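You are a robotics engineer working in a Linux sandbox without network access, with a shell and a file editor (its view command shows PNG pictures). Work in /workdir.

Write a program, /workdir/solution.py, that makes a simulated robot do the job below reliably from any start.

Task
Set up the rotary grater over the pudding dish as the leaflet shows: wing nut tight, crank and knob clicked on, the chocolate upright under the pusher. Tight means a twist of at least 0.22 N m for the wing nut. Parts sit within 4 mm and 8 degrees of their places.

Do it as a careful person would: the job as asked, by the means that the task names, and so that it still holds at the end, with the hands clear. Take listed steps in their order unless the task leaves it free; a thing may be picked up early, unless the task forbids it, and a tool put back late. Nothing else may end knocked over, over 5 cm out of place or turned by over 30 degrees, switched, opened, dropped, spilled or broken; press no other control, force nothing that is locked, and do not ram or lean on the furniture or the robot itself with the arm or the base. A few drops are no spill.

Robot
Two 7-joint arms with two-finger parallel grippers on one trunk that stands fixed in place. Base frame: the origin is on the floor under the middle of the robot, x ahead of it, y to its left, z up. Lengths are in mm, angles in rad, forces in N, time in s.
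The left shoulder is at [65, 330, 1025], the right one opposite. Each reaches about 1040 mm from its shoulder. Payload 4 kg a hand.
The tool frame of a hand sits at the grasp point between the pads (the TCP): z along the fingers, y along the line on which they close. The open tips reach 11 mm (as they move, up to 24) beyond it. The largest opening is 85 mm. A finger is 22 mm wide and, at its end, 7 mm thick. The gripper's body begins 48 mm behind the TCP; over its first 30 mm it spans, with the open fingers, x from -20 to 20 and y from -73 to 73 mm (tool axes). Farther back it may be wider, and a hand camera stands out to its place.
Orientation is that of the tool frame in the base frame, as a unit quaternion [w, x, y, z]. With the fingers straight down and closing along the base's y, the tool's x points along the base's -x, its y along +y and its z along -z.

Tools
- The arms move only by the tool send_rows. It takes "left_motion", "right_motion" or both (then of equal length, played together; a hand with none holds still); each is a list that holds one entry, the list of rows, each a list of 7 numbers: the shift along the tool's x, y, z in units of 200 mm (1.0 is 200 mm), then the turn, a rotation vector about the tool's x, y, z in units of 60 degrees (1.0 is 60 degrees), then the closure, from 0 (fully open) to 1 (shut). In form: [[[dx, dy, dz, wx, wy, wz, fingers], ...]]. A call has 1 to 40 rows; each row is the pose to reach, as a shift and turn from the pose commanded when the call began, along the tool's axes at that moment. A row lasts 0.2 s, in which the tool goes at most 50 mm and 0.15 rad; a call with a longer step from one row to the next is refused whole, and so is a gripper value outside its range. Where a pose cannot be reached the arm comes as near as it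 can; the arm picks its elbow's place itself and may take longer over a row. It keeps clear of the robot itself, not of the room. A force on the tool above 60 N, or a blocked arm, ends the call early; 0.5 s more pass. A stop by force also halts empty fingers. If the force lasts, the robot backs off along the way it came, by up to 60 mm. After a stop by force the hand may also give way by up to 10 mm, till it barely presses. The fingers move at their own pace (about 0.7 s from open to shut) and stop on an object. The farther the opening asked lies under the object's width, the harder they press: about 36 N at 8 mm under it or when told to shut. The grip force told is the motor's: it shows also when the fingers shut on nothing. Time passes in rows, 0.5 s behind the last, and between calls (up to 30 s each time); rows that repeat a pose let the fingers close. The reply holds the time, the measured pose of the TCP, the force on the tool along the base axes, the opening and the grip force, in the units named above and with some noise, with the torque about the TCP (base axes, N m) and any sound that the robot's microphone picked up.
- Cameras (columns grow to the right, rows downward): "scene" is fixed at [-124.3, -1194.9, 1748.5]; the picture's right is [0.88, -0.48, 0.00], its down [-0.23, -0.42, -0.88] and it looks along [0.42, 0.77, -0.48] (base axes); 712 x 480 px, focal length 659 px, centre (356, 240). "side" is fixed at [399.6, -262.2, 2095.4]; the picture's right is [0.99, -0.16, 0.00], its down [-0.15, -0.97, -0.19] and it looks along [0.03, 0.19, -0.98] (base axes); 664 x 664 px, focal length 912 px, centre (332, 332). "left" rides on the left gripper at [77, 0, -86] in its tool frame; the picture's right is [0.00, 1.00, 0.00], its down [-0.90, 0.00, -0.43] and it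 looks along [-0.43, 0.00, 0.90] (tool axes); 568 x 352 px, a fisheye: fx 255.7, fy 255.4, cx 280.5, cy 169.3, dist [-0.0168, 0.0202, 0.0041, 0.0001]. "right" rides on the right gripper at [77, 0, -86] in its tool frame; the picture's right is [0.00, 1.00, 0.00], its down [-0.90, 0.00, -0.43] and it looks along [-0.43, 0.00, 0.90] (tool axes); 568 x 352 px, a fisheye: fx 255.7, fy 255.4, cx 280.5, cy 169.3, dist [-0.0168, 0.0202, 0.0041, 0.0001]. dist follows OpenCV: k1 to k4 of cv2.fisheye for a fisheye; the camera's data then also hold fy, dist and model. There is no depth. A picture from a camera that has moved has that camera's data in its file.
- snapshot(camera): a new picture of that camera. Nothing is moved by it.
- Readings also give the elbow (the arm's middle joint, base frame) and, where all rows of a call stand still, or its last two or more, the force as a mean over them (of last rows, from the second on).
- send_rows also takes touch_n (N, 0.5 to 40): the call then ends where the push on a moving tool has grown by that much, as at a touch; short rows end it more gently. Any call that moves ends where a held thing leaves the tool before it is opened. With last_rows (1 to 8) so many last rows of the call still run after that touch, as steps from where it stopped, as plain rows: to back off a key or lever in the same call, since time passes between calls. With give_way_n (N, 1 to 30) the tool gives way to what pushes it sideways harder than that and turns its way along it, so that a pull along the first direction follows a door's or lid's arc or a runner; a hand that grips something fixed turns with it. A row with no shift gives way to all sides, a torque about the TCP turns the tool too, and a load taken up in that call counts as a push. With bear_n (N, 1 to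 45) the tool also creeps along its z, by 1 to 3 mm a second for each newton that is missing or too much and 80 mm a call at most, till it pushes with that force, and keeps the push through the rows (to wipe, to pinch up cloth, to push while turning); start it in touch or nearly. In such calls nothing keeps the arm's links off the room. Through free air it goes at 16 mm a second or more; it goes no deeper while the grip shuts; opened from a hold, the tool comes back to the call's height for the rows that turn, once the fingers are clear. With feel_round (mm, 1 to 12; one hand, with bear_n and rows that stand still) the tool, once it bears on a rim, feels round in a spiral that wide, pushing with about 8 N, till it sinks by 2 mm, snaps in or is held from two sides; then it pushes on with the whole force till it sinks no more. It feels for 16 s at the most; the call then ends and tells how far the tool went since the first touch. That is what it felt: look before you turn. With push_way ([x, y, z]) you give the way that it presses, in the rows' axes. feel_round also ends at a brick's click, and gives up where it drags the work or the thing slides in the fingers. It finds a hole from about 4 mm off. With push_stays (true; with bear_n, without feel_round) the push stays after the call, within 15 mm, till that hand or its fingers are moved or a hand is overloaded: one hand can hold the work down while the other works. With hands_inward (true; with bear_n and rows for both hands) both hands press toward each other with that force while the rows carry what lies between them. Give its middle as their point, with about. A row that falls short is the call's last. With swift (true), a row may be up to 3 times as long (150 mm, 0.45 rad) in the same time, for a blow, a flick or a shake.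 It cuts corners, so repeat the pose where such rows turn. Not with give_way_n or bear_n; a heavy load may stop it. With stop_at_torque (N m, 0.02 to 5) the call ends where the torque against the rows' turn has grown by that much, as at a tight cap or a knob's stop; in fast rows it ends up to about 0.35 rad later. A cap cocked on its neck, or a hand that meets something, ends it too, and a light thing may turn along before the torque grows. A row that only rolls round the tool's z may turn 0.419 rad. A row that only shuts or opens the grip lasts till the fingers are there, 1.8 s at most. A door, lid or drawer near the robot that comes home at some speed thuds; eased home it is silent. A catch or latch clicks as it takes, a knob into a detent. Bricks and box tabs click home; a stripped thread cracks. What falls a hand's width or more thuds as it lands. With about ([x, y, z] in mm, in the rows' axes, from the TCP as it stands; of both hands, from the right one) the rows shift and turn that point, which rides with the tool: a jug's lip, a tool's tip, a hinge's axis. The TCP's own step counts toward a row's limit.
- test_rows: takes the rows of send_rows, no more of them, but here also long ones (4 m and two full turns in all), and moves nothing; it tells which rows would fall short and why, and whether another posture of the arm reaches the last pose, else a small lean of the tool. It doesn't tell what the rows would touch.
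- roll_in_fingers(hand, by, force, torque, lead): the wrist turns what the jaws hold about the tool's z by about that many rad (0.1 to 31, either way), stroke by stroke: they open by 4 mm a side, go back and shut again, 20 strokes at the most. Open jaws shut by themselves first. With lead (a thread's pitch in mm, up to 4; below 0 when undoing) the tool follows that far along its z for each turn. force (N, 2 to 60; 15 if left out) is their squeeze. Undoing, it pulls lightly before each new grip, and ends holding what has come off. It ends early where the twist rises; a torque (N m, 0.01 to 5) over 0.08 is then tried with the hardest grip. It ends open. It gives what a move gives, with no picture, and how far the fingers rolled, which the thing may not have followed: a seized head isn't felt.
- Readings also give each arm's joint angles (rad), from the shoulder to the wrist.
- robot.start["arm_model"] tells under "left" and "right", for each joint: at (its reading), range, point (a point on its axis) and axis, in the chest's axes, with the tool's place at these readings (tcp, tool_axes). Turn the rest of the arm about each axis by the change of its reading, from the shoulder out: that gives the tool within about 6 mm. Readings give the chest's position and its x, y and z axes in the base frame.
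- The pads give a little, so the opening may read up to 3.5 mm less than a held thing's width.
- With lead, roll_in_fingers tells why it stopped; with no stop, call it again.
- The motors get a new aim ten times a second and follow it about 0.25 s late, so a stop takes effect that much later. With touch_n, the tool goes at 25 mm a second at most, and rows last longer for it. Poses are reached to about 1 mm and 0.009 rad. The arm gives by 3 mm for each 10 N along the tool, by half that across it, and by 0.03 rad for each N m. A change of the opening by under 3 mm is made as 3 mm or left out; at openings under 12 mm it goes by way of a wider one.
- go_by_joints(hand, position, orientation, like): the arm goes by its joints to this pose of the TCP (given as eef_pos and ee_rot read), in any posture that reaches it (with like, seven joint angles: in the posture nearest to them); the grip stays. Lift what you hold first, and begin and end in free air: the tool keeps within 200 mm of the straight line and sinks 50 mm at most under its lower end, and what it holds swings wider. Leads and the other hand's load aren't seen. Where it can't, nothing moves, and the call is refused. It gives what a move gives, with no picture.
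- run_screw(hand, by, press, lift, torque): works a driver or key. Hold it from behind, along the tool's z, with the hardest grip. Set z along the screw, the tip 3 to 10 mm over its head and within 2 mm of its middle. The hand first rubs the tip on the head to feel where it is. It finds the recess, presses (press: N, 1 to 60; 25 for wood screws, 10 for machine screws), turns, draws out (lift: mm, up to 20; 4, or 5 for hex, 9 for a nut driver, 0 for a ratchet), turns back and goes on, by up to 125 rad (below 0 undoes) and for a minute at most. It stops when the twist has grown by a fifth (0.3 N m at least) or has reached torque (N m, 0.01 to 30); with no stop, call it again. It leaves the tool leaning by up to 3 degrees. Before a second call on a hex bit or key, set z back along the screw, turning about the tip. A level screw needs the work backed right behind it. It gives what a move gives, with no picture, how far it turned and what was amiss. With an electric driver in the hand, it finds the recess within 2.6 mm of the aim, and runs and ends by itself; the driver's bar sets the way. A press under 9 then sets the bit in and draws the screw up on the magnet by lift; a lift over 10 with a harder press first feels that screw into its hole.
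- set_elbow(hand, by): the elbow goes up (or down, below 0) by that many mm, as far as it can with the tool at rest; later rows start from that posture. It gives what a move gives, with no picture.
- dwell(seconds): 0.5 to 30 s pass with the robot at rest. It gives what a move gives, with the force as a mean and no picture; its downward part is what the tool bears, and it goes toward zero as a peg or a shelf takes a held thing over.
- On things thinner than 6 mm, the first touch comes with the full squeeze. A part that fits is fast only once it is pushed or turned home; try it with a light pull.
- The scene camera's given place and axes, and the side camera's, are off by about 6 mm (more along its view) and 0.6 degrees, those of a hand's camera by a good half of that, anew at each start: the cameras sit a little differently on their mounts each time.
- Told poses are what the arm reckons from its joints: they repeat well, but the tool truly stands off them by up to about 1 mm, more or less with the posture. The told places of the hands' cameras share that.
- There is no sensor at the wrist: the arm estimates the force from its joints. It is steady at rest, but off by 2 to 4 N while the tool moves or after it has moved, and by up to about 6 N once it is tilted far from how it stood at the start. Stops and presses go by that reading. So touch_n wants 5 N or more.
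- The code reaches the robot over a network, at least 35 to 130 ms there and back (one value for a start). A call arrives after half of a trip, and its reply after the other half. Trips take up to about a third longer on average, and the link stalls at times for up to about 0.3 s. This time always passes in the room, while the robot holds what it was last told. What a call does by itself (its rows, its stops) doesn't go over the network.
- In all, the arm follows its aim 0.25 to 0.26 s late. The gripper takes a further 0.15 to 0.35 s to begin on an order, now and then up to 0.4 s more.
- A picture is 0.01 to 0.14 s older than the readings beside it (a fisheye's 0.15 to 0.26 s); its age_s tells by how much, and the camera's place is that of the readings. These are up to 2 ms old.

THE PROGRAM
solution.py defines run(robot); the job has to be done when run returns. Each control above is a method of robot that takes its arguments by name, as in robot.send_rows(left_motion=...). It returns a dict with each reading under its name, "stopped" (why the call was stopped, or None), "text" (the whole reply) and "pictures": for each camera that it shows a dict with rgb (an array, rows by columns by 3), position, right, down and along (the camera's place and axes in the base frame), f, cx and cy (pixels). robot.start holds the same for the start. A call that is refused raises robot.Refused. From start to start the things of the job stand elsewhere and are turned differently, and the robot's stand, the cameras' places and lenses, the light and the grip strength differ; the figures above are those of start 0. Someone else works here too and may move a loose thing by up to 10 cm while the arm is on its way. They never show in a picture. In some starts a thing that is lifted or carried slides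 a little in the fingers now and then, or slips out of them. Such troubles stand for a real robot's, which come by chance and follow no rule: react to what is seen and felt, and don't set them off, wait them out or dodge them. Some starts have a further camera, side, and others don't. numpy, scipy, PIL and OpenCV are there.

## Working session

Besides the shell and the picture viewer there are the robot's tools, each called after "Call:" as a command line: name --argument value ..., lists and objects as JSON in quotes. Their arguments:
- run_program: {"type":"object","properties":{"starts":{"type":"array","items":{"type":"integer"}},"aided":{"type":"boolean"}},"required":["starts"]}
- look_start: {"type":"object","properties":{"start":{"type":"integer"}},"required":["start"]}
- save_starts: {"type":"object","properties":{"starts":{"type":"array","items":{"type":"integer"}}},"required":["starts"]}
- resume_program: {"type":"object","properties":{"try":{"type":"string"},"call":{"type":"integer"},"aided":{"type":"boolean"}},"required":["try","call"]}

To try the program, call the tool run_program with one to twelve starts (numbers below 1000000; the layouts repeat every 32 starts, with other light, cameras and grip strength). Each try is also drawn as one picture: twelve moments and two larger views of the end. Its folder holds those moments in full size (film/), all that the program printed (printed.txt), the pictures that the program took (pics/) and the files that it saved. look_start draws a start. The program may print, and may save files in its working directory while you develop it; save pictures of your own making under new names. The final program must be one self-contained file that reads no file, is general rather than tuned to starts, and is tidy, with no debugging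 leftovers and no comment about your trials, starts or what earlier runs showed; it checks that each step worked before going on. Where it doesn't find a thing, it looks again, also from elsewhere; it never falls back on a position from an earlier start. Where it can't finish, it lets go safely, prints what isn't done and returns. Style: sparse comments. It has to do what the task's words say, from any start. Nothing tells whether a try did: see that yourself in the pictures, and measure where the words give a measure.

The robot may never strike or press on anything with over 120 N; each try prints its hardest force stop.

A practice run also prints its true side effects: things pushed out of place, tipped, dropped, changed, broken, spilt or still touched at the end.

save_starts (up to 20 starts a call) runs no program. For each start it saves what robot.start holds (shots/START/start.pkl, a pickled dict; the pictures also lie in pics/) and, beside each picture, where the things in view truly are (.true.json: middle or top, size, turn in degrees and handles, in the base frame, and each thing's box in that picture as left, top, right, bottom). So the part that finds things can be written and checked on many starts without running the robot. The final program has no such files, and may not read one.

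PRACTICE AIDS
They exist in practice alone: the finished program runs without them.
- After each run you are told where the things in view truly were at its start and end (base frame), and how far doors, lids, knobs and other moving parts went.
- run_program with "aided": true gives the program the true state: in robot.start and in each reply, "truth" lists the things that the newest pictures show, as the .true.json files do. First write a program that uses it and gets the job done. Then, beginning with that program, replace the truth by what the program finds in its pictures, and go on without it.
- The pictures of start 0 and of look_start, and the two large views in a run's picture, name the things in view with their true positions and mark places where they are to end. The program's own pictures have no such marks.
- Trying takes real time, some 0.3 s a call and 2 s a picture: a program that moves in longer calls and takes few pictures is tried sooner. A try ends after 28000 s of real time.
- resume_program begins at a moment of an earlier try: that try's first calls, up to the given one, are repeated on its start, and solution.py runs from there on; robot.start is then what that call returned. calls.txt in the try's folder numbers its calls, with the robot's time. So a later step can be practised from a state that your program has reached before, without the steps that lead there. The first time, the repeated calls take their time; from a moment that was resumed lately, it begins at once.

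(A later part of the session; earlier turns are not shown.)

```bash
cd /workdir; cat src/l_job.py; cat dev_tail.py; cat dry.py
```

```text
# ---------------------------------------------------------------- the job

SWING = 58
TIGHT = 0.36


class Job(Handler):
    def foreseen(self, name, at):
        """The things as they will stand when it is this part's turn."""
        earlier = list(SEATS)[:list(SEATS).index(name)]
        return at | {part: seat_of(part, at, self.loose) for part in earlier if part in self.loose}

    def seat_plan(self, name, at=None):
        things = self.at if at is None else self.foreseen(name, at)
        loose, self.loose = self.loose, self.loose - set(list(SEATS)[:list(SEATS).index(name)])
        try:
            backed = (lambda plan: self.backing_pose(plan, things) is not None) if name in ("crank", "knob") else None
            return self.plan(name, seat_goals(name, things, self.loose), None if at is None else things, backed)
        finally:
            self.loose = loose

    def seat_cost(self, name, at):
        plan = self.seat_plan(name, at)
        return plan.cost if plan else np.inf

    def backing_pose(self, plan, at):
        """Tool pose and posture in which the other hand backs the drum while the plan's hand pushes."""
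        arm, other = plan.arm, self.other(plan.arm)
        points = cloud({k: T for k, T in at.items() if k not in (plan.name, "drum")})
        space = self.space(other, points, hand_balls(36), alone=True)
        C, r = arm_balls(arm.chain, np.array(plan.postures[-2:]), hand_balls(plan.width))
        space.balls = np.r_[space.balls, np.c_[C[0], r], np.c_[C[1], r]]
        best = np.inf, None
        for cost, T in sorted(backing(at["drum"]), key=lambda option: option[0]):
            before = moved(T, 10 * at["drum"][:3, 2])
            if cost < best[0] and min(hand_clearance(A, 36, points) for A in [T] + upward(before)) > 6:
                Q, effort = space.thread([space.postures(A, 14) for A in (moved(before, 60 * EZ), T)], other.q)
                if cost + effort < best[0]:
                    best = cost + effort, (T, Q[0])
        return best[1]

    def next_move(self, name):
        """A plan that mounts the part, or else one that makes way for that."""
        direct = self.seat_plan(name)
        if direct and (direct.cost < 40 or self.holder(name) or self.moves[name] > 1):
            return direct, True
        self.moves[name] += 1
        if not self.holder(name):
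            others = {k: self.at[k] for k in self.loose - {name}}
            ideal = self.seat_plan(name, {k: T for k, T in self.at.items() if k not in others})
            if ideal and ideal.cost < 40:
                for blocker in in_the_way(ideal, others):
                    plan = self.lay_anew(blocker, lambda at: self.seat_cost(blocker, at), swept(ideal))
                    if plan:
                        return plan, False
        plan = self.lay_anew(name, lambda at: self.seat_cost(name, at))
        if plan and (not direct or plan.cost < direct.cost + 15):
            return plan, False
        if direct:
            return direct, True
        raise Lost(f"there is no way to bring the {name} to its place")

    def set_aside(self, name, keep_clear=()):
        plan = self.lay_anew(name, lambda at: min(self.seat_cost(name, at), 80), keep_clear)
        if plan is None:
            raise Lost(f"there is no place to put the {name} aside")
        self.set_down(plan)

    def aim(self, plan):
        """Look at the held part and its seat; the seat as the plan has the part turned in it."""
        arm, name = plan.arm, plan.name
        own_turn = inv(seat_of(name, self.at, self.loose)) @ plan.goal.pose
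        view = arm.look()
        self.locate_in_hand(view, arm)
        self.locate_assembly(view, plan.goal.pose[:3, 3] + 0.4 * plan.goal.out)
        if name == "knob":
            self.at["crank"] = self.hanging([view]).pose
        seat = seat_of(name, self.at, self.loose) @ own_turn
        far, turned = gap(seat @ inv(arm.held), plan.goal.pose @ inv(plan.held))
        if (far > 8 or turned > 10) and not any(Planner(self, name, self.at).places(arm.held, plan.width, [plan.goal._replace(pose=seat)])):
            raise Trouble(f"the {name} has shifted in the fingers")
        return seat

    def hanging(self, views):
        T = self.at["crank"]
        starts = [T @ turn(EZ, swung) for swung in (0, -4, 4)]
        hiding = screens(views, "crank", T, self.at)
        return max((fit(views, MESH["crank"], A, vec(0.4, 0.7, 0.7, 0.7, 0.7, 5), A, hiding) for A in starts), key=share)

    def insert(self, arm, seat):
        """Slide the held part along its axis into its seat."""
        name, way, T = arm.holds, -seat[:3, 2], seat @ inv(arm.held)
        arm.go(moved(T, -(SEATS[name][2] - 4) * way), step=5, rest=2, touch_n=10)

        def short():
            return (T[:3, 3] - arm.T[:3, 3]) @ way

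        arm.move(moved(T, 0 * way if name == "chocolate" else 3 * way), step=1.5, touch_n=7)
        if short() > 2 + 3 * (name in ("crank", "knob")) and arm.opening > arm.width - 5:
            arm.slide(-2 * way)
            arm.follow([arm.T] * 3, bear_n=8, feel_round=4, push_way=(way @ arm.T[:3, :3]).tolist())
        if arm.opening < arm.width - 5:
            raise Trouble(f"the {name} has slipped out of the fingers")
        if short() > 2.5 + 3 * (name in ("crank", "knob")):
            arm.go(moved(arm.T, (short() - SEATS[name][2]) * way), step=5)
            raise Trouble(f"the {name} doesn't go in")

    def back_drum(self, plan):
        other, found = self.other(plan.arm), self.backing_pose(plan, self.at)
        if found is None:
            raise Trouble("the other hand can't get behind the drum")
        (T, posture), out = found, self.at["drum"][:3, 2]
        other.open_to(36)
        self.travel(other, moved(T, 10 * out + 60 * EZ), posture)
        other.go(moved(T, 10 * out), step=8, touch_n=12)
        other.move(moved(T, -4 * out), step=1, touch_n=5)
        other.slide(0.8 * out)

    def click_on(self, arm, way):
        """Press with both hands toward each other until the part snaps on."""
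        name, ways = arm.holds, {arm: way, self.other(arm): -way}
        idle = {hand: hand.force for hand in ways}

        def push(hand):
            return (idle[hand] - hand.force) @ ways[hand]

        def press(steps):
            self.call("send_rows", **{hand.side + "_motion": hand.rows([moved(hand.T, d * ways[hand])] * 3) for hand, d in steps.items()})

        for force in np.arange(7, 48 if name == "crank" else 32, 4):
            if not self.snapped:
                press({hand: np.clip(0.4 * (force - push(hand)), -2, 4) for hand in ways})
        for _ in range(4):
            if max(map(push, ways)) > 3:
                press({hand: -0.35 * max(push(hand) + 1, 0) for hand in ways})
        if not self.snapped:
            T = arm.T
            arm.move(moved(T, -SEATS[name][2] * way), step=1, touch_n=6)
            if gap(T, arm.T)[0] > 6 or arm.opening < arm.width - 5:
                raise Trouble(f"the {name} doesn't click on")

    def seat(self, plan):
        arm, name = plan.arm, plan.name
        self.fetch(plan)
        if name in ("crank", "knob"):
            self.back_drum(plan)
        seat, self.snapped = self.aim(plan), False
        self.insert(arm, seat)
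        if name in ("crank", "knob"):
            self.click_on(arm, -seat[:3, 2])
        self.loose.discard(name)
        arm.holds, self.at[name] = None, seat
        if name == "chocolate":
            self.at[name] = seat @ shift(z=-27.3)
        self.let_go(arm)
        if name in ("crank", "knob"):
            self.other(arm).go(moved(self.other(arm).T, 10 * self.at["drum"][:3, 2]), step=5)
            self.withdraw(self.other(arm))
        self.confirm(name, [arm.look()])

    def confirm(self, name, views):
        T = self.at[name]
        match = self.hanging(views) if name == "crank" else refit(views, name, T, self.at, vec(1.5, 1.5, 1.5, 3, 3, 3))
        return match

    def nut_postures(self):
        """The arm and lean that turn the wing nut most easily, and the posture to begin in."""
        base, points, best = self.at["base"], cloud({k: T for k, T in self.at.items() if k not in ("nut", "washer", "base")}), (np.inf,)
        for arm, tilt in product(self.arms, (45, 50, 40)):
            poses = [wrench(base, 0, tilt) @ shift(z=-45)] + [wrench(base, swing, tilt) for swing in (0, 30, SWING, 30, 0, -30, -SWING)]
            space = self.space(arm, points, hand_balls(46), alone=True)
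            Q, cost = space.thread([space.postures(T, 14) for T in poses], arm.q)
            free = min(hand_clearance(T, 46, points) for T in poses)
            if free > 3 and Q:
                best = min(best, (cost + 20 / free + abs(tilt - 45) / 2, arm, tilt, Q[0]), key=lambda option: option[0])
        if len(best) == 1:
            raise Lost("there is no room to turn the wing nut")
        return best[1:]

    def tighten(self):
        """Turn the wing nut stroke by stroke, taking it now by its hub, now by its wing tips."""
        arm, tilt, posture = self.nut_postures()
        self.park(self.other(arm))
        arm.open_to(46)
        self.travel(arm, wrench(self.at["base"], 0, tilt) @ shift(z=-45), posture)
        self.locate_assembly(arm.look(), self.at["nut"][:3, 3])
        base, stud = self.at["base"], self.at["base"] @ STUD

        def swing():
            return heading((inv(base) @ arm.T)[:3, 2]) - 90

        def swings(to, step):
            return np.r_[np.linspace(swing(), to, int(abs(to - swing()) / step) + 2)[1:], to, to]

        def twist():
            return (arm.moment + np.cross(arm.T[:3, 3] - stud[:3, 3], arm.force))[2]

        wings, limit = heading((inv(base) @ self.at["nut"])[:3, 0]) - 90, 0.4
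        arm.go(wrench(base, 0, tilt), step=5, touch_n=12)
        for _ in range(45):
            wings, nearly = (wings + SWING - 18) % 180 - SWING + 18, self.screwed > 5.2 * 360
            start = min(wings, SWING)
            arm.check(arm.follow([wrench(base, s, tilt) for s in swings(start, 8)]))
            arm.open_to(0, wrench(base, start, tilt))
            if arm.opening < 12:
                self.unseat("nut")
            stroke = [stud @ turn(EZ, s - swing()) @ inv(stud) @ arm.T for s in swings(-SWING, 4 if nearly else 8)]
            stopped = arm.follow(stroke, stop_at_torque=limit if nearly else 0.7)["stopped"]
            loaded, lag = twist(), 11 if arm.opening < 20 else np.clip(wings - start + 4, 60, 85)
            arm.open_to(46)
            self.screwed += np.clip(wings - swing() - lag, 0, 130)
            wings = swing() + lag
            self.at["nut"] = stud @ shift(z=max(20.6 - self.screwed / 360, 14.5)) @ turn(EZ, wings + 90)
            self.tight = loaded - twist() > TIGHT and self.screwed > 4 * 360
            if self.tight:
                break
            limit = min(limit + 0.1, 0.7) if stopped else limit
        arm.follow([wrench(base, s, tilt) for s in swings(np.clip(swing(), -40, 40), 8)])
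        arm.go(arm.T @ shift(z=-25), step=8)
        self.withdraw(arm)
        if not self.tight:
            raise Trouble("the wing nut doesn't get tight")

    def unseat(self, name):
        self.loose.add(name)
        self.missing.add(name)
        raise Trouble(f"the {name} isn't in its place")

    def turn_base(self):
        """Slide the base round by its post until its stud is on the robot's side; first clear the room for that."""
        base, others = self.at["base"], {k: T for k, T in self.at.items() if k != "base"}
        points, offsets = cloud(others), plane(np.arange(-24, 25, 4), np.arange(-24, 25, 4), 0).reshape(-1, 3)
        spots = base[:3, 3] + offsets
        room = np.minimum(cKDTree(points * (1, 1, 0)).query(spots * (1, 1, 0))[0], room_gap(self.walls, spots))
        best = (np.minimum(room, 118) - 0.15 * np.linalg.norm(offsets, axis=1)).argmax()
        if room[best] < 110:
            name = min(self.loose, key=lambda k: np.linalg.norm((apply(others[k], CLOUD[k]) - spots[best])[:, :2], axis=1).min())
            disc = spots[best] + np.concatenate([np.c_[circle(r), np.zeros(24)] for r in (40, 80, 120)])
            return self.set_aside(name, disc)

        def way(base, by):
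            return [pose(spots[best]) @ turn(EZ, a) @ pose(R=base[:3, :3]) for a in np.linspace(0, by, int(abs(by) / 6) + 2)]

        options, short_way = [(np.inf,)], wrap(-90 - heading(base[:3, 0]))
        for arm, S, tilt, by in product(self.arms, spins(4), (0, 20, -20), (short_way, short_way - 360 * np.sign(short_way))):
            grip = POST @ S @ pinch(across(0, 16), tilt, 22, 12)
            poses = [moved(base @ grip, 70 * EZ), base @ grip] + [T @ grip for T in way(base, by)[::-4][::-1]]
            if abs(by) < 200 and min(hand_clearance(T, 40, points) for T in poses) > 8:
                space = self.space(arm, points, hand_balls(40), alone=True)
                Q, cost = space.thread([space.postures(T, 14) for T in poses], arm.q)
                options.append((cost + abs(tilt) / 5, arm, grip, by, Q))
        if min(option[0] for option in options) == np.inf:
            raise Lost("the base can't be turned")
        _, arm, grip, by, Q = min(options, key=lambda option: option[0])
        self.park(self.other(arm))
        arm.open_to(40)
        self.travel(arm, moved(base @ grip, 70 * EZ), Q[0])
        view = arm.look()
        self.locate_assembly(view, (base @ POST)[:3, 3])
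        self.watch(view, base[:3, 3])
        base = self.at["base"]
        arm.go(base @ grip, step=5, touch_n=10)
        self.missing.add("base")
        arm.open_to(0)
        if abs(arm.opening - 22) > 4:
            raise Trouble("the fingers have missed the post")
        arm.go(moved(arm.T, 12 * EZ), step=3, rest=2)
        arm.check(arm.follow([moved(T @ grip, 4 * EZ) for T in way(base, by)[:1] * 3 + way(base, by) + way(base, by)[-1:]]))
        self.put("base", way(base, by)[-1])
        arm.move(moved(arm.T, -12 * EZ), step=3, rest=2)
        arm.open_to(40)
        arm.go(moved(arm.T, 70 * EZ), step=10)
        self.locate_assembly(arm.look(), (self.at["base"] @ POST)[:3, 3])

    def recover(self):
        for arm in self.arms:
            if arm.holds and arm.opening < arm.width - 5:
                self.missing.add(arm.holds)
                arm.holds = None
            if not arm.holds:
                if arm.closure > 0.99:
                    arm.open_to(min(85, arm.opening + PLAY))
                self.withdraw(arm)

    def step(self):
        """The next thing to be done; false when nothing is left."""
        self.find_missing()
        name = next((name for name in SEATS if name in self.loose), None)
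        held = next((arm.holds for arm in self.arms if arm.holds), name)
        if held != name:
            self.set_aside(held)
        elif name == "housing" and abs(wrap(heading(self.at["base"][:3, 0]) + 90)) > 35:
            self.turn_base()
        elif "nut" not in self.loose and not self.tight:
            self.tighten()
        elif name:
            plan, final = self.next_move(name)
            self.seat(plan) if final else self.set_down(plan)
        else:
            return False
        return True

    def do(self):
        self.tight, self.screwed, self.moves = False, 0, dict.fromkeys(SEATS, 0)
        self.get_bearings()
        troubles = 0
        while True:
            try:
                if not self.step():
                    break
            except Trouble as trouble:
                print("trying again:", trouble)
                troubles += 1
                if troubles > 12:
                    raise Lost("too many things went wrong")
                self.recover()
        for arm in self.arms:
            self.park(arm)


def run(robot):
    job = Job(robot)
    job.do()


# ---- dev logging
import pickle, time, traceback, functools, sys
np.set_printoptions(precision=1, suppress=True, linewidth=220)
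_LOG = open('trace.txt', 'w'); _N = [0]; _T0 = time.time(); _JOB = []; _TAG = ['']; _DEPTH = [0]
NAMES={'grater base':'base','grater housing':'housing','thick washer':'washer','pudding dish':'dish','grater drum':'drum','grater hopper':'hopper','chocolate chunk':'chocolate','grater pusher':'pusher','wing nut':'nut','grater crank':'crank','crank knob':'knob','drum rest':'rest'}
CAP = 2100; _TROUBLES = [0]
class _Cap(BaseException): pass
def log(*a):
    print(f'[{_N[0]} {time.time()-_T0:.0f}s]', ' ' * _DEPTH[0], *a, file=_LOG, flush=True)
def _state(job):
    return dict(at=dict(job.at), loose=set(job.loose), missing=set(job.missing), corner=job.corner, tight=getattr(job,'tight',False), screwed=getattr(job,'screwed',0), moves=dict(getattr(job,'moves',{})),
                arms={a.side: (a.mount, a.closure, a.holds, a.held, a.width) for a in job.arms}, n=_N[0])
class _Robot:
    def __init__(s, robot): s.r = robot; s.start = robot.start; s.Refused = robot.Refused
    def __getattr__(s, name):
        def f(**kw):
            if time.time() - _T0 > CAP or _TROUBLES[0] > 5: raise _Cap()
            try: r = getattr(s.r, name)(**kw)
            except s.Refused as e:
                log('REFUSED', name, str(e)[:300]); raise
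            _N[0] += 1
            if name == 'snapshot':
                j = _JOB[0]; cam = kw['camera']
                rec = dict(tag=f'{_TAG[0]}@{_N[0]}', cam=cam, pic=r['pictures'][cam], truth=r.get('truth'), left=j.left.T, right=j.right.T, op=(j.left.opening, j.right.opening), mount=getattr(getattr(j, cam, None), 'mount', None), state=_state(j))
                with open('log.pkl', 'ab') as o: pickle.dump(rec, o)
                s.truth = {NAMES[t['name']]: t for t in r.get('truth') or [] if t['name'] in NAMES}
            else:
                ex = [l for l in r['text'].split('\n') if l.strip() and not l.startswith(('left_','right_','chest','clock','truth','left joints','right joints','stops so far','hardest press'))]
                side = kw.get('hand') or ('left' if 'left_motion' in kw else 'right' if 'right_motion' in kw else None)
                opts = {k: v for k, v in kw.items() if k in ('touch_n', 'feel_round', 'stop_at_torque')}
                for sd in ([side] if side and not ('left_motion' in kw and 'right_motion' in kw) else ['left','right'] if side else []):
                    log('  .', name[:4], sd[0], np.array(r[sd + '_eef_pos']), 'F', np.array(r[sd + '_contact_force']), 'Mz', r[sd + '_moment'][2], *(['sw', round(heading((inv(_JOB[0].at['base']) @ read_pose(r, sd))[:3, 2]) - 90), round(_JOB[0].screwed)] if _TAG[0].startswith('tighten') else []), 'op', r[sd + '_opening'], opts or '', ' | '.join(ex)[:260])
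                if not side and ex: log('  .', name, ' | '.join(ex)[:260])
            return r
        return f
def _mid(name):
    P = MESH[name].tris.reshape(-1, 3); return (P.min(0) + P.max(0)) / 2
def _err(job, name):
    t = getattr(job.robot, 'truth', {}).get(name)
    return '' if t is None or name not in job.at else f"err {apply(job.at[name], _mid(name)) - t['centre']} tilt {t.get('tilt')} yaw {t.get('yaw')}"
def _show(x):
    if isinstance(x, Plan):
        E = x.goal.pose @ inv(x.held)
        return f'<{x.name} {x.arm.side} c{x.cost:.0f} w{x.width:.0f} lean {lean(x.pick):.0f}/{lean(E):.0f} cam {E[2,0]:.1f} n{len(x.poses)} to {x.goal.pose[:3,3]}>'
    if isinstance(x, Arm): return x.side
    if isinstance(x, Match): return f'M({x.share:.2f},{x.length})'
    if isinstance(x, (str, bool, float, np.floating)): return f'{x:.2f}' if isinstance(x, (float, np.floating)) else str(x)
    if isinstance(x, tuple): return ' '.join(map(_show, x))
    return ''
def _wrap(cls, name, tag=False, quiet=False):
    f = getattr(cls, name)
    @functools.wraps(f)
    def g(self, *a, **k):
        if tag: _TAG[0] = name + '_' + next((x.name if isinstance(x, Plan) else x for x in a if isinstance(x, (Plan, str))), '')
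        if not quiet: log(name, *map(_show, a))
        _TROUBLES[0] += name == 'recover'
        if name == 'step':
            with open('steps.pkl', 'ab') as o: pickle.dump(_state(self), o)
        _DEPTH[0] += 1; before = dict(self.at); _BEST[0] = Match(None, 0, 0)
        try: r = f(self, *a, **k)
        except Exception as e:
            _DEPTH[0] -= 1
            if not hasattr(e, 'told'): log('!!', name, repr(e)[:200]); e.told = 1
            raise
        _DEPTH[0] -= 1
        if name.startswith('locate') or name == 'confirm':
            n = a[1] if name == 'locate' else 'base' if name == 'locate_assembly' else a[1].holds if name == 'locate_in_hand' else a[0]
            T = r.pose if name == 'confirm' and isinstance(r, Match) else self.at[n]
            log(name, n, _show(_BEST[0]), _show(r), 'moved', centre(n, T) - centre(n, before[n]), f'{apart(n, T, before[n])[1]:.1f}deg', _err(self, n))
        elif name == 'recognise':
            for n in self.at:
                if n not in before or before[n] is not self.at[n]: log('   found', n, centre(n, self.at[n]), self.at[n][2, :3], _err(self, n))
            log('   missing', self.missing)
        elif _show(r) and name != 'step': log(name, '->', _show(r))
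        return r
    setattr(cls, name, g)
_LAST = [None]; _BEST = [Match(None, 0, 0)]
_fit0 = fit
def fit(*a, **k):
    _LAST[0] = _fit0(*a, **k); _BEST[0] = max(_BEST[0], _LAST[0], key=share); return _LAST[0]
for _n in ('step', 'next_move', 'lay_anew', 'insert', 'click_on', 'let_go', 'recover', 'back_drum', 'recognise', 'nut_postures'):
    if hasattr(Job, _n): _wrap(Job, _n)
for _n in ('take', 'set_down', 'seat', 'tighten', 'aim', 'find_missing', 'get_bearings', 'turn_base', 'inspect'):
    if hasattr(Job, _n): _wrap(Job, _n, True, _n == 'find_missing')
for _n in ('locate', 'locate_assembly', 'locate_in_hand', 'confirm'): _wrap(Job, _n, quiet=True)
_init0 = Job.__init__
def _init(self, robot):
    _init0(self, robot); _JOB.append(self)
Job.__init__ = _init
_run0 = run
RESUME = None
def run(robot):
    if RESUME:
        import glob
        d = glob.glob(f'/workdir/runs/{RESUME[0]}')[0]; S = []
        with open(d + '/steps.pkl', 'rb') as f:
            while f.peek(1): S.append(pickle.load(f))
        st = [s for s in S if s['n'] == RESUME[1]][-1]; _N[0] = st['n']
        robot.start.setdefault('arm_model', pickle.load(open('/workdir/shots/0/start.pkl', 'rb'))['arm_model'])
        def bearings(job):
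            job.at, job.loose, job.missing, job.corner, job.tight, job.moves = (st[k] for k in ('at', 'loose', 'missing', 'corner', 'tight', 'moves'))
            job.room = kitchen(job.corner); job.screwed = st.get('screwed', 0)
            for a in job.arms: a.mount, a.closure, a.holds, a.held, a.width = st['arms'][a.side]
        Job.get_bearings = bearings
    try: _run0(_Robot(robot))
    except _Cap: log('CAP'); print('CAP')
    except Exception:
        log(traceback.format_exc()); print(traceback.format_exc()[-300:])
    log('END', _JOB[0].reply['clock'], 'loose', _JOB[0].loose); print('calls', _N[0], 'real', round(time.time() - _T0), 'loose', _JOB[0].loose)
# dry run of the job on truth with a kinematic robot:  dry.py START ...
from simw import *
import traceback
class Refused(Exception): pass
class Fake:
    Refused=Refused
    def __init__(s,k): s.start=start(k); s.k=k
def dry(k,verbose=False):
    out=[]; t0=time.time(); N=[0]; warn=[]
    class J(Job):
        def get_bearings(s):
            s.corner=vec(396,-312)+stand(k); s.room=kitchen(s.corner); s.at=true_poses(truth(k)); s.reply=dict(s.reply)
            for a in s.arms:
                Q,c=s.space(a,alone=True).postures(pose((150,300*(1 if a is s.left else -1),1150))@turn(EZ,90*(1 if a is s.left else -1))@DOWN); s.setq(a,Q[(c+2*np.linalg.norm(Q-a.q,axis=1)).argmin()])
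        def setq(s,a,q,T=None):
            T=a.chain.forward(q)[2][0] if T is None else T
            s.reply[a.side+'_joint angles']=q; s.reply[a.side+'_eef_pos']=T[:3,3]; s.reply[a.side+'_ee_rot']=quaternion(T)
        def call(s,name,**g):
            N[0]+=1; s.reply=dict(s.reply,stopped=None,text='')
            if name=='go_by_joints':
                a=getattr(s,g['hand']); s.setq(a,np.array(g['like']),read_pose({'x_ee_rot':g['orientation'],'x_eef_pos':g['position']},'x'))
            if name=='send_rows':
                for a in s.arms:
                    rows=g.get(a.side+'_motion')
                    if not rows: continue
                    assert len(rows[0])<=40, 'too many rows'
                    T0=prev=a.T
                    for i,r in enumerate(rows[0]):
                        T=T0@pose(200*vec(*r[:3]),rot(np.radians(60)*vec(*r[3:6]))); far,tu=gap(prev,T); prev=T
                        assert far<50 and tu<8.59,('row too long',far,tu)
                        if i%3 and i<len(rows[0])-1 or far+tu<1e-6 and gap(a.T,T)[0]<1e-3: continue
                        Q=a.chain.inverse(T,np.arange(-170,171,5)); Q=Q[a.chain.slack(Q)>0] if len(Q) else Q
                        d=np.linalg.norm(Q-a.q,axis=1) if len(Q) else np.array([9])
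                        if d.min()>1.3: warn.append(f'jump{d.min():.1f}@{out[-1][:12] if out else ""}')
                        s.setq(a,Q[d.argmin()] if len(Q) else a.q,T)
                    s.reply[a.side+'_opening']=max(85*(1-a.closure),s.expect if a.closure>0.99 else 0)
                if len([1 for a in s.arms if a.side+'_motion' in g])==2: s.snapped=True
            for a in s.arms:
                if a.holds: s.at[a.holds]=a.T@a.held
            return s.reply
        def take(s,p): s.expect=p.width; super().take(p)
        def turn_base(s): s.expect=22; out.append('TURN'); super().turn_base()
        def tighten(s):
            arm,tilt,q=s.nut_postures(); s.park(s.other(arm)); arm.open_to(46); s.travel(arm,wrench(s.at['base'],0,tilt)@shift(z=-45),q)
            for w in (0,30,58,30,0,-30,-58,-40): arm.go(wrench(s.at['base'],w,tilt))
            arm.go(arm.T@shift(z=-25)); s.withdraw(arm); s.tight=True; s.at['nut']=s.at['nut']@shift(z=-6); out.append(f'tight{arm.side[0].upper()}{tilt}')
        def locate(s,*a): pass
        def locate_assembly(s,*a): s.missing.discard('base')
        def locate_in_hand(s,*a): return 1
        def watch(s,*a): pass
        def hanging(s,*a): return Match(s.at['crank'],1,100)
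        def confirm(s,*a): pass
        def inspect(s,*a): return True
        def seat(s,p): out.append(show(p) if p.cost>30 else p.name[:3]+p.arm.side[0].upper()); super().seat(p)
        def set_down(s,p): out.append(f'**LAY {show(p)} up{p.goal.pose[2,:3].round(1)}**'); super().set_down(p)
        def recover(s): out.append('TROUBLE'); super().recover()
    Arm.look=lambda a:None
    j=J(Fake(k)); dry.job=j
    try: j.do()
    except Lost as e: out.append(f'LOST {e}')
    except Exception: out.append(traceback.format_exc()[-700:])
    print('==',k,f'{time.time()-t0:.0f}s',N[0],' | '.join(out),warn[:4],flush=True)
if __name__=='__main__':
    for k in map(int,sys.argv[1:]): dry(k)
```

```bash
cd /workdir; cat v/rp.py; cat dev.py | head -80; cat simw.py; cat ed.py; cat v/pl.py; ls runs | tail -30
```

```text
# offline replay of the perception on logged pictures: rp.py RUN:START ...
exec(open('v/st.py').read())
def mid(n): P=MESH[n].tris.reshape(-1,3); return (P.min(0)+P.max(0))/2
class RArm:
    def __init__(s,T,op,st): s.T=T; s.opening=op; _,_,s.holds,s.held,s.width=st
def replay(key,steps=True):
    k=int(key.split(':')[1]); S=load(key); j=Job(Fake(k)); sv=[(s,v) for s,v in S if s['tag'].startswith('get_b') or s['tag'].startswith('@')][:9]; t0=time.time()
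    j.survey=lambda arm,stops:[v for s,v in sv if s['cam']==arm.side]; doubt=[]; j.confirm_finds=doubt.extend
    sh={}; s0=globals()['search']
    def srch(scan,views,name,*a): m=s0(scan,views,name,*a); sh[name]=m.share; return m
    globals()['search']=srch; j.get_bearings(); globals()['search']=s0
    tr=true_poses(truth(k%32)); e={n:centre(n,j.at[n])-centre(n,tr[n]) for n in j.at if n in tr and n!='rest'}
    print('==',key,f'{time.time()-t0:.0f}s','missing',j.missing,'doubt',doubt,'maxerr',max((round(float(np.linalg.norm(d)),1),n) for n,d in e.items()),'low',[(n,round(float(x),2)) for n,x in sh.items() if x<0.7],flush=True)
    mounts={a.side:a.mount for a in j.arms}
    for s,v in S if steps else ():
        tag=s['tag'].split('@')[0]; st=s['state']; n=tag.split('_')[-1]
        if not tag.startswith(('take','aim')): continue
        v.mount=mounts[s['cam']]; j.at=dict(st['at']); j.loose=set(st['loose']); j.missing=set(); T={NAMES[t['name']]:t for t in s['truth'] if t['name'] in NAMES}
        j.arms=[RArm(s[c],s['op'][c=='right'],st['arms'][c]) for c in('right','left')]; arm=j.arms[s['cam']=='left']
        err=lambda n:(apply(j.at[n],mid(n))-T[n]['centre']).round(1) if n in T else None
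        best=[]; f0=globals()['fit']
        def f(*a,**kw): best.append(f0(*a,**kw)); return best[-1]
        globals()['fit']=f; line=f"{s['tag']} {s['cam'][0]}"; t0=time.time(); bad=False
        if tag.startswith('take') and not arm.holds:
            ok=j.locate(v,n); x=max(m.share for m in best); line+=f' {ok} {x:.2f} {err(n)}'; bad=x<0.65 or np.abs(err(n)).max()>2.2
        elif arm.holds:
            x=j.locate_in_hand(v,arm); line+=f' hand {best[0].share:.2f}>{x:.2f} {err(n)}'
            try: j.locate_assembly(v,seat_of(n,j.at,j.loose)[:3,3]+0.4*SEATS[n][2]*seat_of(n,j.at,j.loose)[:3,2])
            except Trouble: line+=' TROUBLE'
            line+=f" base {best[-1].share:.2f}/{best[-1].length:.0f} {err('base')}"; bad=x<0.6 or best[-1].share<0.55 or (err('base') is not None and err(n) is not None and np.abs(err(n)-err('base')).max()>1.7)
            if n=='knob': m=j.locate_crank([v]); line+=f" crank {m.share:.2f} sw {np.degrees(np.arcsin(m.pose[2,1])):.1f} {err('crank')}"; bad=True
        else: globals()['fit']=f0; continue
        globals()['fit']=f0; j.missing=set(); j.watch(v)
        if j.missing: line+=f' WATCH {j.missing}'; bad=True
        if bad: print('  ',re.sub(' +',' ',line).replace('[ ','['),f'{time.time()-t0:.1f}s',flush=True)
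import re
if __name__=='__main__':
    for key in sys.argv[1:]: replay(key,key.startswith('31'))
import glob,pickle,json,sys
for f in sorted(glob.glob('/workdir/src/[a-z]_*.py')): exec(compile(open(f).read(),f,'exec'))
from mont import mont
np.set_printoptions(precision=2,suppress=True,linewidth=160)
def step6(d): return pose(d[:3],rot(np.asarray(d[3:])/57.3))
def overlay(v,items,c=None,w=120,out=360,gam=0.7,screens=()):
    if c is None: c=v.project(apply(items[0][1],(items[0][0].tris.reshape(-1,3).min(0)+items[0][0].tris.reshape(-1,3).max(0))/2))
    sc=out/w
    M=np.array([[sc,0,out/2-sc*c[0]],[0,sc,out/2-sc*c[1]]])
    im=cv2.warpAffine(np.ascontiguousarray(v.pic['rgb'][...,::-1]),M,(out,out),flags=cv2.INTER_CUBIC)
    im=(255*(im/255.)**gam).astype(np.uint8)
    for m,T in items:
        idx,s,n,o=v.edge_points(m,T,screens,step=max(1,5/sc))
        P=m.edges[idx,0]+s*(m.edges[idx,1]-m.edges[idx,0])
        for q,oo in zip(v.project(apply(T,P))*sc+M[:,2],o):
            cv2.circle(im,(int(q[0]*16),int(q[1]*16)),10,(0,255,0) if oo else (255,255,0),-1,cv2.LINE_AA,4)
    return im
def shapefit(views,build,p0,fixed=(),iters=(6,4,3,2,2,1.5,1.5),mount=None,prior=3.,quiet=False,screens=()):
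    """build(p)->(mesh,T); p dict; keys m0..m5 = mount of all views"""
    p=dict(p0); keys=[k for k in p if k not in fixed]
    def setm(p):
        if 'm0' in p:
            for v in views: v.mount=step6([p[f'm{i}'] for i in range(6)])
    for reach in iters:
        setm(p); m,T=build(p); obs=[]
        for v in views:
            idx,s,n,o=v.edge_points(m,T,screens)
            if len(idx)==0: continue
            P=m.edges[idx,0]+s*(m.edges[idx,1]-m.edges[idx,0]); uv=v.project(apply(T,P))
            d,st=v.find_edges(uv,n,reach); obs.append((v,idx,s,n,uv+d[:,None]*n,st/(st+5)))
        def res(p):
            setm(p); m,T=build(p)
            return np.concatenate([((v.project(apply(T,m.edges[idx,0]+s*(m.edges[idx,1]-m.edges[idx,0])))-q)*n).sum(1) for v,idx,s,n,q,w in obs])
        w0=np.concatenate([o[-1] for o in obs]); r=res(p)
        J=np.stack([(res({**p,k:p[k]+0.01})-r)/0.01 for k in keys],1); dx=np.zeros(len(keys))
        off=np.array([p[k]-p0[k] for k in keys])
        for _ in range(6):
            e=r+J@dx; w=w0/(1+(e/(0.25*reach))**2)**2
            H=J.T@(J*w[:,None])+np.eye(len(keys))*10/prior**2
            dx=-np.linalg.solve(H,J.T@(w*r)+off*10/prior**2)
        for k,d in zip(keys,dx): p[k]+=d
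    setm(p)
    if not quiet: print('n',len(r),'med',np.median(abs(e)).round(2),{k:round(float(v),2) for k,v in p.items()})
    return p
def load(run,pref=''):
    run=str(run); d=glob.glob(f'/workdir/runs/{int(run.split(":")[0]):03d}_start{run.split(":")[1] if ":" in run else "*"}')[0]
    if glob.glob(d+'/shots.pkl'): S=pickle.load(open(d+'/shots.pkl','rb'))
    else:
        S=[]
        with open(d+'/log.pkl','rb') as f:
            while f.peek(1): S.append(pickle.load(f))
    def mk(s):
        c=s['cam']
        return View(s['pic'],s.get('mount'),apply(s[c],hand_screen(s['op'][c=='right'])) if c in('left','right') else None)
    return [(s,mk(s)) for s in S if s['tag'].startswith(pref)]
def start(s): return pickle.load(open(f'/workdir/shots/{s}/start.pkl','rb'))
def truth(s):
    T={}
    for f in glob.glob(f'/workdir/shots/{s}/pics/*.true.json'):
        for t in json.load(open(f))['things']: T[t['name']]=t
    return T
def stand(s):
    T=truth(s)
    for n,c in (('small burner cap',(569,-452)),('fridge door',(311,531)),('oven mode dial',(335,-429)),('front left knob',(443,-524))):
        if n in T: return np.array(T[n]['centre'][:2])-c
    return {2:vec(50,50),25:vec(50,100)}[s]
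def rectify(v,x0,x1,y0,y1,z=900,res=1.):
    X,Y=np.meshgrid(np.arange(x1,x0,-res),np.arange(y1,y0,-res),indexing='ij')
    P=np.stack([X,Y,0*X+z],-1); uv=v.project(P); ok=v.shows(uv,1)&(apply(inv(v.T),P)[...,2]>0)
    return (v.sample(v.rgb,uv)*ok[...,None])[...,::-1].astype(np.uint8).copy()
def wire(v,lines,sc=1.5):
    im=cv2.resize(np.ascontiguousarray(v.pic['rgb'][...,::-1]),None,fx=sc,fy=sc,interpolation=cv2.INTER_CUBIC); im=(255*(im/255.)**0.75).astype(np.uint8)
    for a,b in lines:
        P=np.linspace(a,b,40); ok=apply(inv(v.T),P)[:,2]>10
        if ok.sum()>1: cv2.polylines(im,[((v.project(P[ok])+0.5)*sc).astype(np.int32)],False,(0,255,0),1)
    return im
def boxlines(lo,hi):
    import itertools
    C=[np.array(c,float) for c in itertools.product(*zip(lo,hi))]
    return [(a,b) for i,a in enumerate(C) for b in C[i+1:] if (a!=b).sum()==1]
# offline world from truth (dev)
from dev import *
import time
NAMES={'grater base':'base','grater housing':'housing','thick washer':'washer','pudding dish':'dish','grater drum':'drum','grater hopper':'hopper','chocolate chunk':'chocolate','grater pusher':'pusher','wing nut':'nut','grater crank':'crank','crank knob':'knob','drum rest':'rest'}
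def true_poses(T):
    at={}
    for k,t in T.items():
        if k not in NAMES: continue
        n=NAMES[k]; c=vec(*t['centre']); yaw=t['yaw']
        P=MESH[n].tris.reshape(-1,3); mid=(P.min(0)+P.max(0))/2
        if n=='drum':
            yaw=T['drum rest']['yaw'] if 'drum rest' in T else yaw+8
            A=turn(EZ,yaw+180)@turn(EY,90)
        elif n=='knob' and t['tilt']>45: A=turn(EZ,yaw+180)@turn(EY,86)
        else: A=turn(EZ,yaw)
        at[n]=pose(c)@A@pose(-mid)
        if n not in('drum','knob'): at[n][2,3]=900
    if 'rest' not in at and 'drum' in at: at['rest']=pose((*apply(at['drum'],(0,0,51))[:2],900))@turn(EZ,heading(at['drum'][:3,2]))
    return at
class FArm:
    def __init__(s,st,side): s.side=side; s.chain=Chain(st['arm_model'][side],vec(*st['chest position']))
class FCell:
    def __init__(s,k):
        st=start(k); s.arms=[FArm(st,'right'),FArm(st,'left')]; s.at=true_poses(truth(k)); s.room=kitchen(vec(396,-312)+stand(k))
        s.loose=set(SPINS); s.corner=vec(396,-312)+stand(k)
    def over_counter(s,P,m=0):
        P=P[...,:2]-s.corner
        return (P[...,0]>-48+m)&(P[...,0]<302-m)&(P[...,1]>m)&(P[...,1]<525-m)
    def space(s,arm,points,hand,alone=False):
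        return Space(arm.chain,hand,s.room,np.zeros((0,4)),points)
def seats(B):
    H=B@POST; K=H@AXLE@shift(z=34)
    return dict(housing=H,washer=B@STUD@shift(z=6.6),nut=B@STUD@shift(z=19),dish=B@RECESS@shift(z=-3),drum=H@AXLE@shift(z=49.5)@DOWN,crank=K,knob=K@shift(52,0,7.5),hopper=H@shift(z=118),chocolate=H@shift(z=140),pusher=H@shift(z=142.7))
LEAD=dict(housing=50,washer=32,nut=22,dish=25,drum=90,crank=30,knob=36,hopper=25,chocolate=30,pusher=30)
def goals(n,G): return [Goal(G@A,G[:3,2]*LEAD[n],0) for A in (spins(24) if n=='nut' else SPINS[n])]
def show(p):
    E=p.goal.pose@inv(p.held)
    return f'{p.name} {p.arm.side[0]} c{p.cost:.0f} w{p.width:.0f} lean {lean(p.pick):.0f}/{lean(E):.0f}{"u" if E[2,0]<-0.2 else ""}'
if __name__=='__main__':
  for k in map(int,sys.argv[1:]):
    c=FCell(k); out=[]; t=time.time()
    for n,G in seats(c.at['base']).items():
        p=Planner(c,n,c.at).best(goals(n,G))
        if p is None:
            p=Planner(c,n,{k:T for k,T in c.at.items() if k==n or k not in c.loose}).best(goals(n,G))
            out.append(f'**{n} NONE**' if p is None else f'**{n} blocked by {in_the_way(p,{k:c.at[k] for k in c.loose if k!=n})}**')
        elif p.cost>30: out.append(show(p))
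        else: out.append(n[:3]+p.arm.side[0].upper())
        c.at[n]=G; c.loose.discard(n)
    print('==',k,stand(k),round(heading(c.at['base'][:3,0])),f'{time.time()-t:.0f}s',' | '.join(out),flush=True)
import re
def sub(path, old, new, count=1):
    s=open(path).read()
    assert old in s, (path, old[:60])
    open(path,'w').write(s.replace(old,new,count))
def method(path, name, new):
    s=open(path).read()
    m=re.search(r'^( *)def '+name+r'\(.*?(?=\n\n+(?:\1| {0,4})(?:def |class |@|#|[A-Z_]+ ?[,=])|\Z)', s, re.S|re.M)
    i=m.start(); ind=m.group(1)
    lines=s[i:].split('\n'); k=1
    while k<len(lines) and (not lines[k].strip() or lines[k].startswith(ind+' ')): k+=1
    while not lines[k-1].strip(): k-=1
    open(path,'w').write(s[:i]+new.strip('\n')+'\n'+'\n'.join(lines[k:]))
from simw import *
class Fake:
    def __init__(s,k): s.start=start(k)
def world(k):
    j=Job(Fake(k)); j.corner=vec(396,-312)+stand(k); j.room=kitchen(j.corner); j.at=true_poses(truth(k)); j.moves=dict.fromkeys(SEATS,0); return j
if __name__=='__main__':
  for k in map(int,sys.argv[1:]):
    j=world(k); out=[]; t=time.time()
    if abs(wrap(heading(j.at['base'][:3,0])+90))>35: j.at['base']=pose(j.at['base'][:3,3])@turn(EZ,-90)
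    for n in SEATS:
        p=j.seat_plan(n)
        if p is None or p.cost>35:
            P=Planner(j,n,j.at); G=P.grips(); ok={a.side[0]:sum(len(P.stage(a,g[2])[0])>0 for g in sorted(G,key=lambda g:g[0])[:300:3]) for a in j.arms}
            q=j.seat_plan(n,{k:T for k,T in j.at.items() if k==n or k not in j.loose})
            out.append(f'{n} {"NONE" if p is None else round(p.cost)} at{(centre(n,j.at[n])[:2]-j.corner).round()} grips{len(G)} {ok} alone {q and round(q.cost)}')
        j.at[n]=seat_of(n,j.at,j.loose); j.loose.discard(n)
    print('==',k,stand(k),round(heading(j.at['base'][:3,0])),(j.at['base'][:2,3]-j.corner).round(),f'{time.time()-t:.0f}s',' | '.join(out),flush=True)
024_start0
025_start0
026_start0
027_start0
028_start0
029_start0
029_start11
029_start13
029_start18
029_start2
029_start23
029_start26
029_start28
029_start29
029_start3
029_start6
029_start9
030_start2
031_start11
031_start12
031_start13
031_start19
031_start2
031_start20
031_start23
031_start26
031_start3
031_start5
031_start8
031_start9
```

```bash
cd /workdir; cat v/st.py | head -30; sed -i "s/globals()\['search'\]/dev.search/g; s/globals()\['fit'\]/dev.fit/g; s/^def mid(n)/import dev\ndef mid(n)/" v/rp.py; (./py v/rp.py 31:2 31:3 31:5 31:8 31:9 31:11 > /tmp/rp1.txt 2>&1 &) ; (./py v/rp.py 31:12 31:13 31:19 31:20 31:23 31:26 > /tmp/rp2.txt 2>&1 &); sleep 420; cat /tmp/rp1.txt /tmp/rp2.txt
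```

```text
from simw import *
class Fake:
    def __init__(s,k): s.start=start(k%32)
def resume(run,k,call=None):
    S=[]
    with open(f'/workdir/runs/{run:03d}_start{k}/steps.pkl','rb') as f:
        while f.peek(1): S.append(pickle.load(f))
    st=S[-1] if call is None else [s for s in S if s['n']<=call][-1]
    j=Job(Fake(k)); j.at,j.loose,j.missing,j.corner,j.tight,j.moves=(st[x] for x in('at','loose','missing','corner','tight','moves')); j.room=kitchen(j.corner)
    for a in j.arms: a.mount,a.closure,a.holds,a.held,a.width=st['arms'][a.side]
    return j
def topview(j,out='v/a.png',extra=None):
    im=np.full((800,1150,3),255,np.uint8); f=lambda P:np.c_[1100-2*(P[:,1]-j.corner[1]),700-2*(P[:,0]-j.corner[0])].astype(int)
    cv2.rectangle(im,(50,96),(1100,796),(0,0,0))
    for n,T in j.at.items():
        P=apply(T,CLOUD[n])
        for p,z in zip(f(P),P[:,2]): cv2.circle(im,tuple(p),2,(0,int((z-900)*1.5),200) if n not in j.loose else (200,int((z-900)*1.5),0),-1)
        cv2.putText(im,n,tuple(f(P.mean(0)[None])[0]),0,.6,(0,0,0),2)
    if extra is not None:
        for p in f(extra): cv2.circle(im,tuple(p),1,(0,160,0),-1)
    return im
== 31:2 26s missing set() doubt [] maxerr (1.4, 'pusher') low []
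   aim_dish@230 l hand 0.61>0.61 [0.2 1.2 1.1] base 0.78/131 [-0.4 -1. 0.4] 1.4s
   aim_knob@347 r hand 0.95>0.95 [1.3 0.3 -0.1] base 0.66/116 [1.1 0.1 0.4] crank 0.75 sw 2.3 [0.7 0.3 -0.1] 1.1s
   aim_knob@370 r hand 0.89>0.89 [1.2 0.2 0.2] base 0.54/110 [2.1 -0.8 0.4] crank 0.53 sw 8.9 [0.1 -0.7 1.2] 1.9s
   aim_knob@393 r hand 0.59>0.95 [1.4 0.4 0.3] base 0.72/115 [1.4 0.3 0.4] crank 0.66 sw 15.8 [0.9 -0.5 0.9] 3.0s
   aim_knob@427 r hand 0.47>0.88 [1.2 1.7 2.1] base 0.68/123 [1.6 0.1 0.4] crank 0.68 sw 14.6 [-1.8 -0.2 -0.2] 2.8s
   aim_knob@459 r hand 0.78>0.78 [0.4 1.7 3.5] base 0.56/105 [1.3 0.4 0.4] crank 0.59 sw 23.7 [-0.5 0.2 -0. ] 1.3s
== 31:3 25s missing set() doubt [] maxerr (1.2, 'housing') low []
   take_knob@330 l hand 0.38>0.38 [-0.6 -0. -0.5] base 0.74/14 [0.8 0.3 0.4] crank 0.00 sw 0.0 [0.3 0.4 -0.1] 3.4s
   aim_knob@366 r hand 0.93>0.93 [-0.2 0.1 -0.8] base 0.53/130 [-0.7 0. 0.4] crank 0.53 sw 3.8 [0.7 1. 1. ] 2.0s
   aim_pusher@461 r hand 0.60>0.60 [-0.3 -0.2 -0.3] base 0.80/119 [-0.9 -0.1 0.4] 1.0s
== 31:5 22s missing set() doubt ['nut'] maxerr (1.6, 'knob') low [('drum', 0.68), ('dish', 0.68), ('nut', 0.59)]
   aim_knob@348 r hand 0.94>0.94 [0.7 1.1 -1.1] base 0.66/123 [0.7 0.1 0.4] crank 0.81 sw 2.2 [0.7 0.3 0.9] 1.4s
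== 31:8 26s missing set() doubt [] maxerr (1.4, 'pusher') low [('base', 0.62), ('housing', 0.6), ('dish', 0.68), ('pusher', 0.64), ('knob', 0.7), ('nut', 0.67)]
   take_housing@46 l True 0.65 [0.7 0.1 0.2] 0.2s
== 31:9 23s missing set() doubt [] maxerr (1.4, 'drum') low [('base', 0.69), ('drum', 0.68), ('dish', 0.66), ('crank', 0.7)]
   aim_washer@88 l hand 0.63>0.81 [-0.7 -0.1 -4. ] base 0.44/107 [-1.5 -0.8 0.4] 1.0s
   aim_washer@112 l hand 0.85>0.85 [-0.3 -0.7 -4.2] base 0.43/141 [-0.7 -0.7 0.4] 0.6s
   aim_washer@135 l hand 0.85>0.85 [-0. -0.6 -4.5] base 0.42/131 [-0.4 -0.7 0.4] 0.9s
   aim_washer@159 l hand 0.85>0.85 [-0.8 -0.2 -4.6] base 0.39/134 [-0.3 -0.6 0. ] 0.3s
   aim_washer@184 l hand 0.85>0.85 [-0.9 -0.1 -4. ] base 0.43/136 [-0.3 -0.6 0.4] 0.4s
   aim_washer@209 l hand 0.85>0.85 [-0.3 -0.3 -3.8] base 0.43/134 [-0.5 -0.7 0.4] 0.4s
== 31:11 22s missing set() doubt [] maxerr (1.6, 'knob') low []
== 31:12 24s missing set() doubt [] maxerr (1.6, 'nut') low []
== 31:13 29s missing set() doubt [] maxerr (0.8, 'pusher') low []
== 31:19 24s missing set() doubt [] maxerr (1.2, 'pusher') low []
== 31:20 25s missing set() doubt [] maxerr (1.4, 'chocolate') low []
   aim_washer@79 r hand 0.44>0.80 [-0.4 0.9 3.5] base 0.81/92 [-1.1 1.9 0.4] 1.8s
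   aim_crank@279 r hand 0.78>0.78 [-0.8 -0.6 0.5] base 0.68/204 [-0.7 1.1 0.4] 0.4s
   aim_knob@328 r hand 0.85>0.85 [0.3 1. 0.8] base 0.53/128 [-0.4 1.7 0.4] crank 0.39 sw 6.7 [-0.3 1.8 1.1] 2.1s
   take_hopper@353 l False 0.00 [-59.7 60.3 0.3] WATCH {'hopper'} 0.2s
== 31:23 24s missing set() doubt [] maxerr (2.0, 'pusher') low [('base', 0.66), ('drum', 0.64)]
== 31:26 21s missing set() doubt [] maxerr (2.3, 'knob') low []
   aim_dish@230 l hand 0.40>0.40 [-0.2 2.7 -1.1] base 0.79/131 [0. 0.3 0.3] 1.6s
   aim_drum@253 l hand 0.88>0.88 [-2.2 -0.4 -0.5] base 0.66/9 [0.3 0.6 0.4] 0.4s
   aim_knob@342 r hand 0.90>0.90 [1. 0.2 -0.8] base 0.73/117 [0.8 -0.8 0.4] crank 0.73 sw 0.8 [-1.3 -0.8 0.9] 1.3s
   aim_knob@373 r hand 0.62>0.62 [0.2 0.4 0. ] base 0.72/112 [0.9 -0.2 0.4] crank 0.82 sw 11.2 [-0.1 -1.4 0.4] 4.2s
   aim_knob@406 r hand 0.26>0.71 [0.9 0.3 0.3] base 0.75/121 [0.6 -0.2 0.4] crank 0.66 sw 21.4 [-0.1 -1.3 0.7] 3.7s
   aim_knob@434 r hand 0.61>0.61 [0.3 0. 1.3] base 0.69/122 [0.9 -1. 0.4] crank 0.57 sw 22.2 [-2.7 -1.2 -0.2] 3.0s
   aim_knob@464 r hand 0.62>0.62 [0.7 0.4 1.1] base 0.76/121 [0.9 -0.3 0.4] crank 0.59 sw 17.5 [-2.5 -1.6 0.1] 3.8s
   aim_knob@494 r hand 0.61>0.81 [0.9 0.1 1.5] base 0.66/120 [0.7 -0.7 0.4] crank 0.56 sw 21.3 [-1.8 -1.5 -0.5] 4.7s
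```

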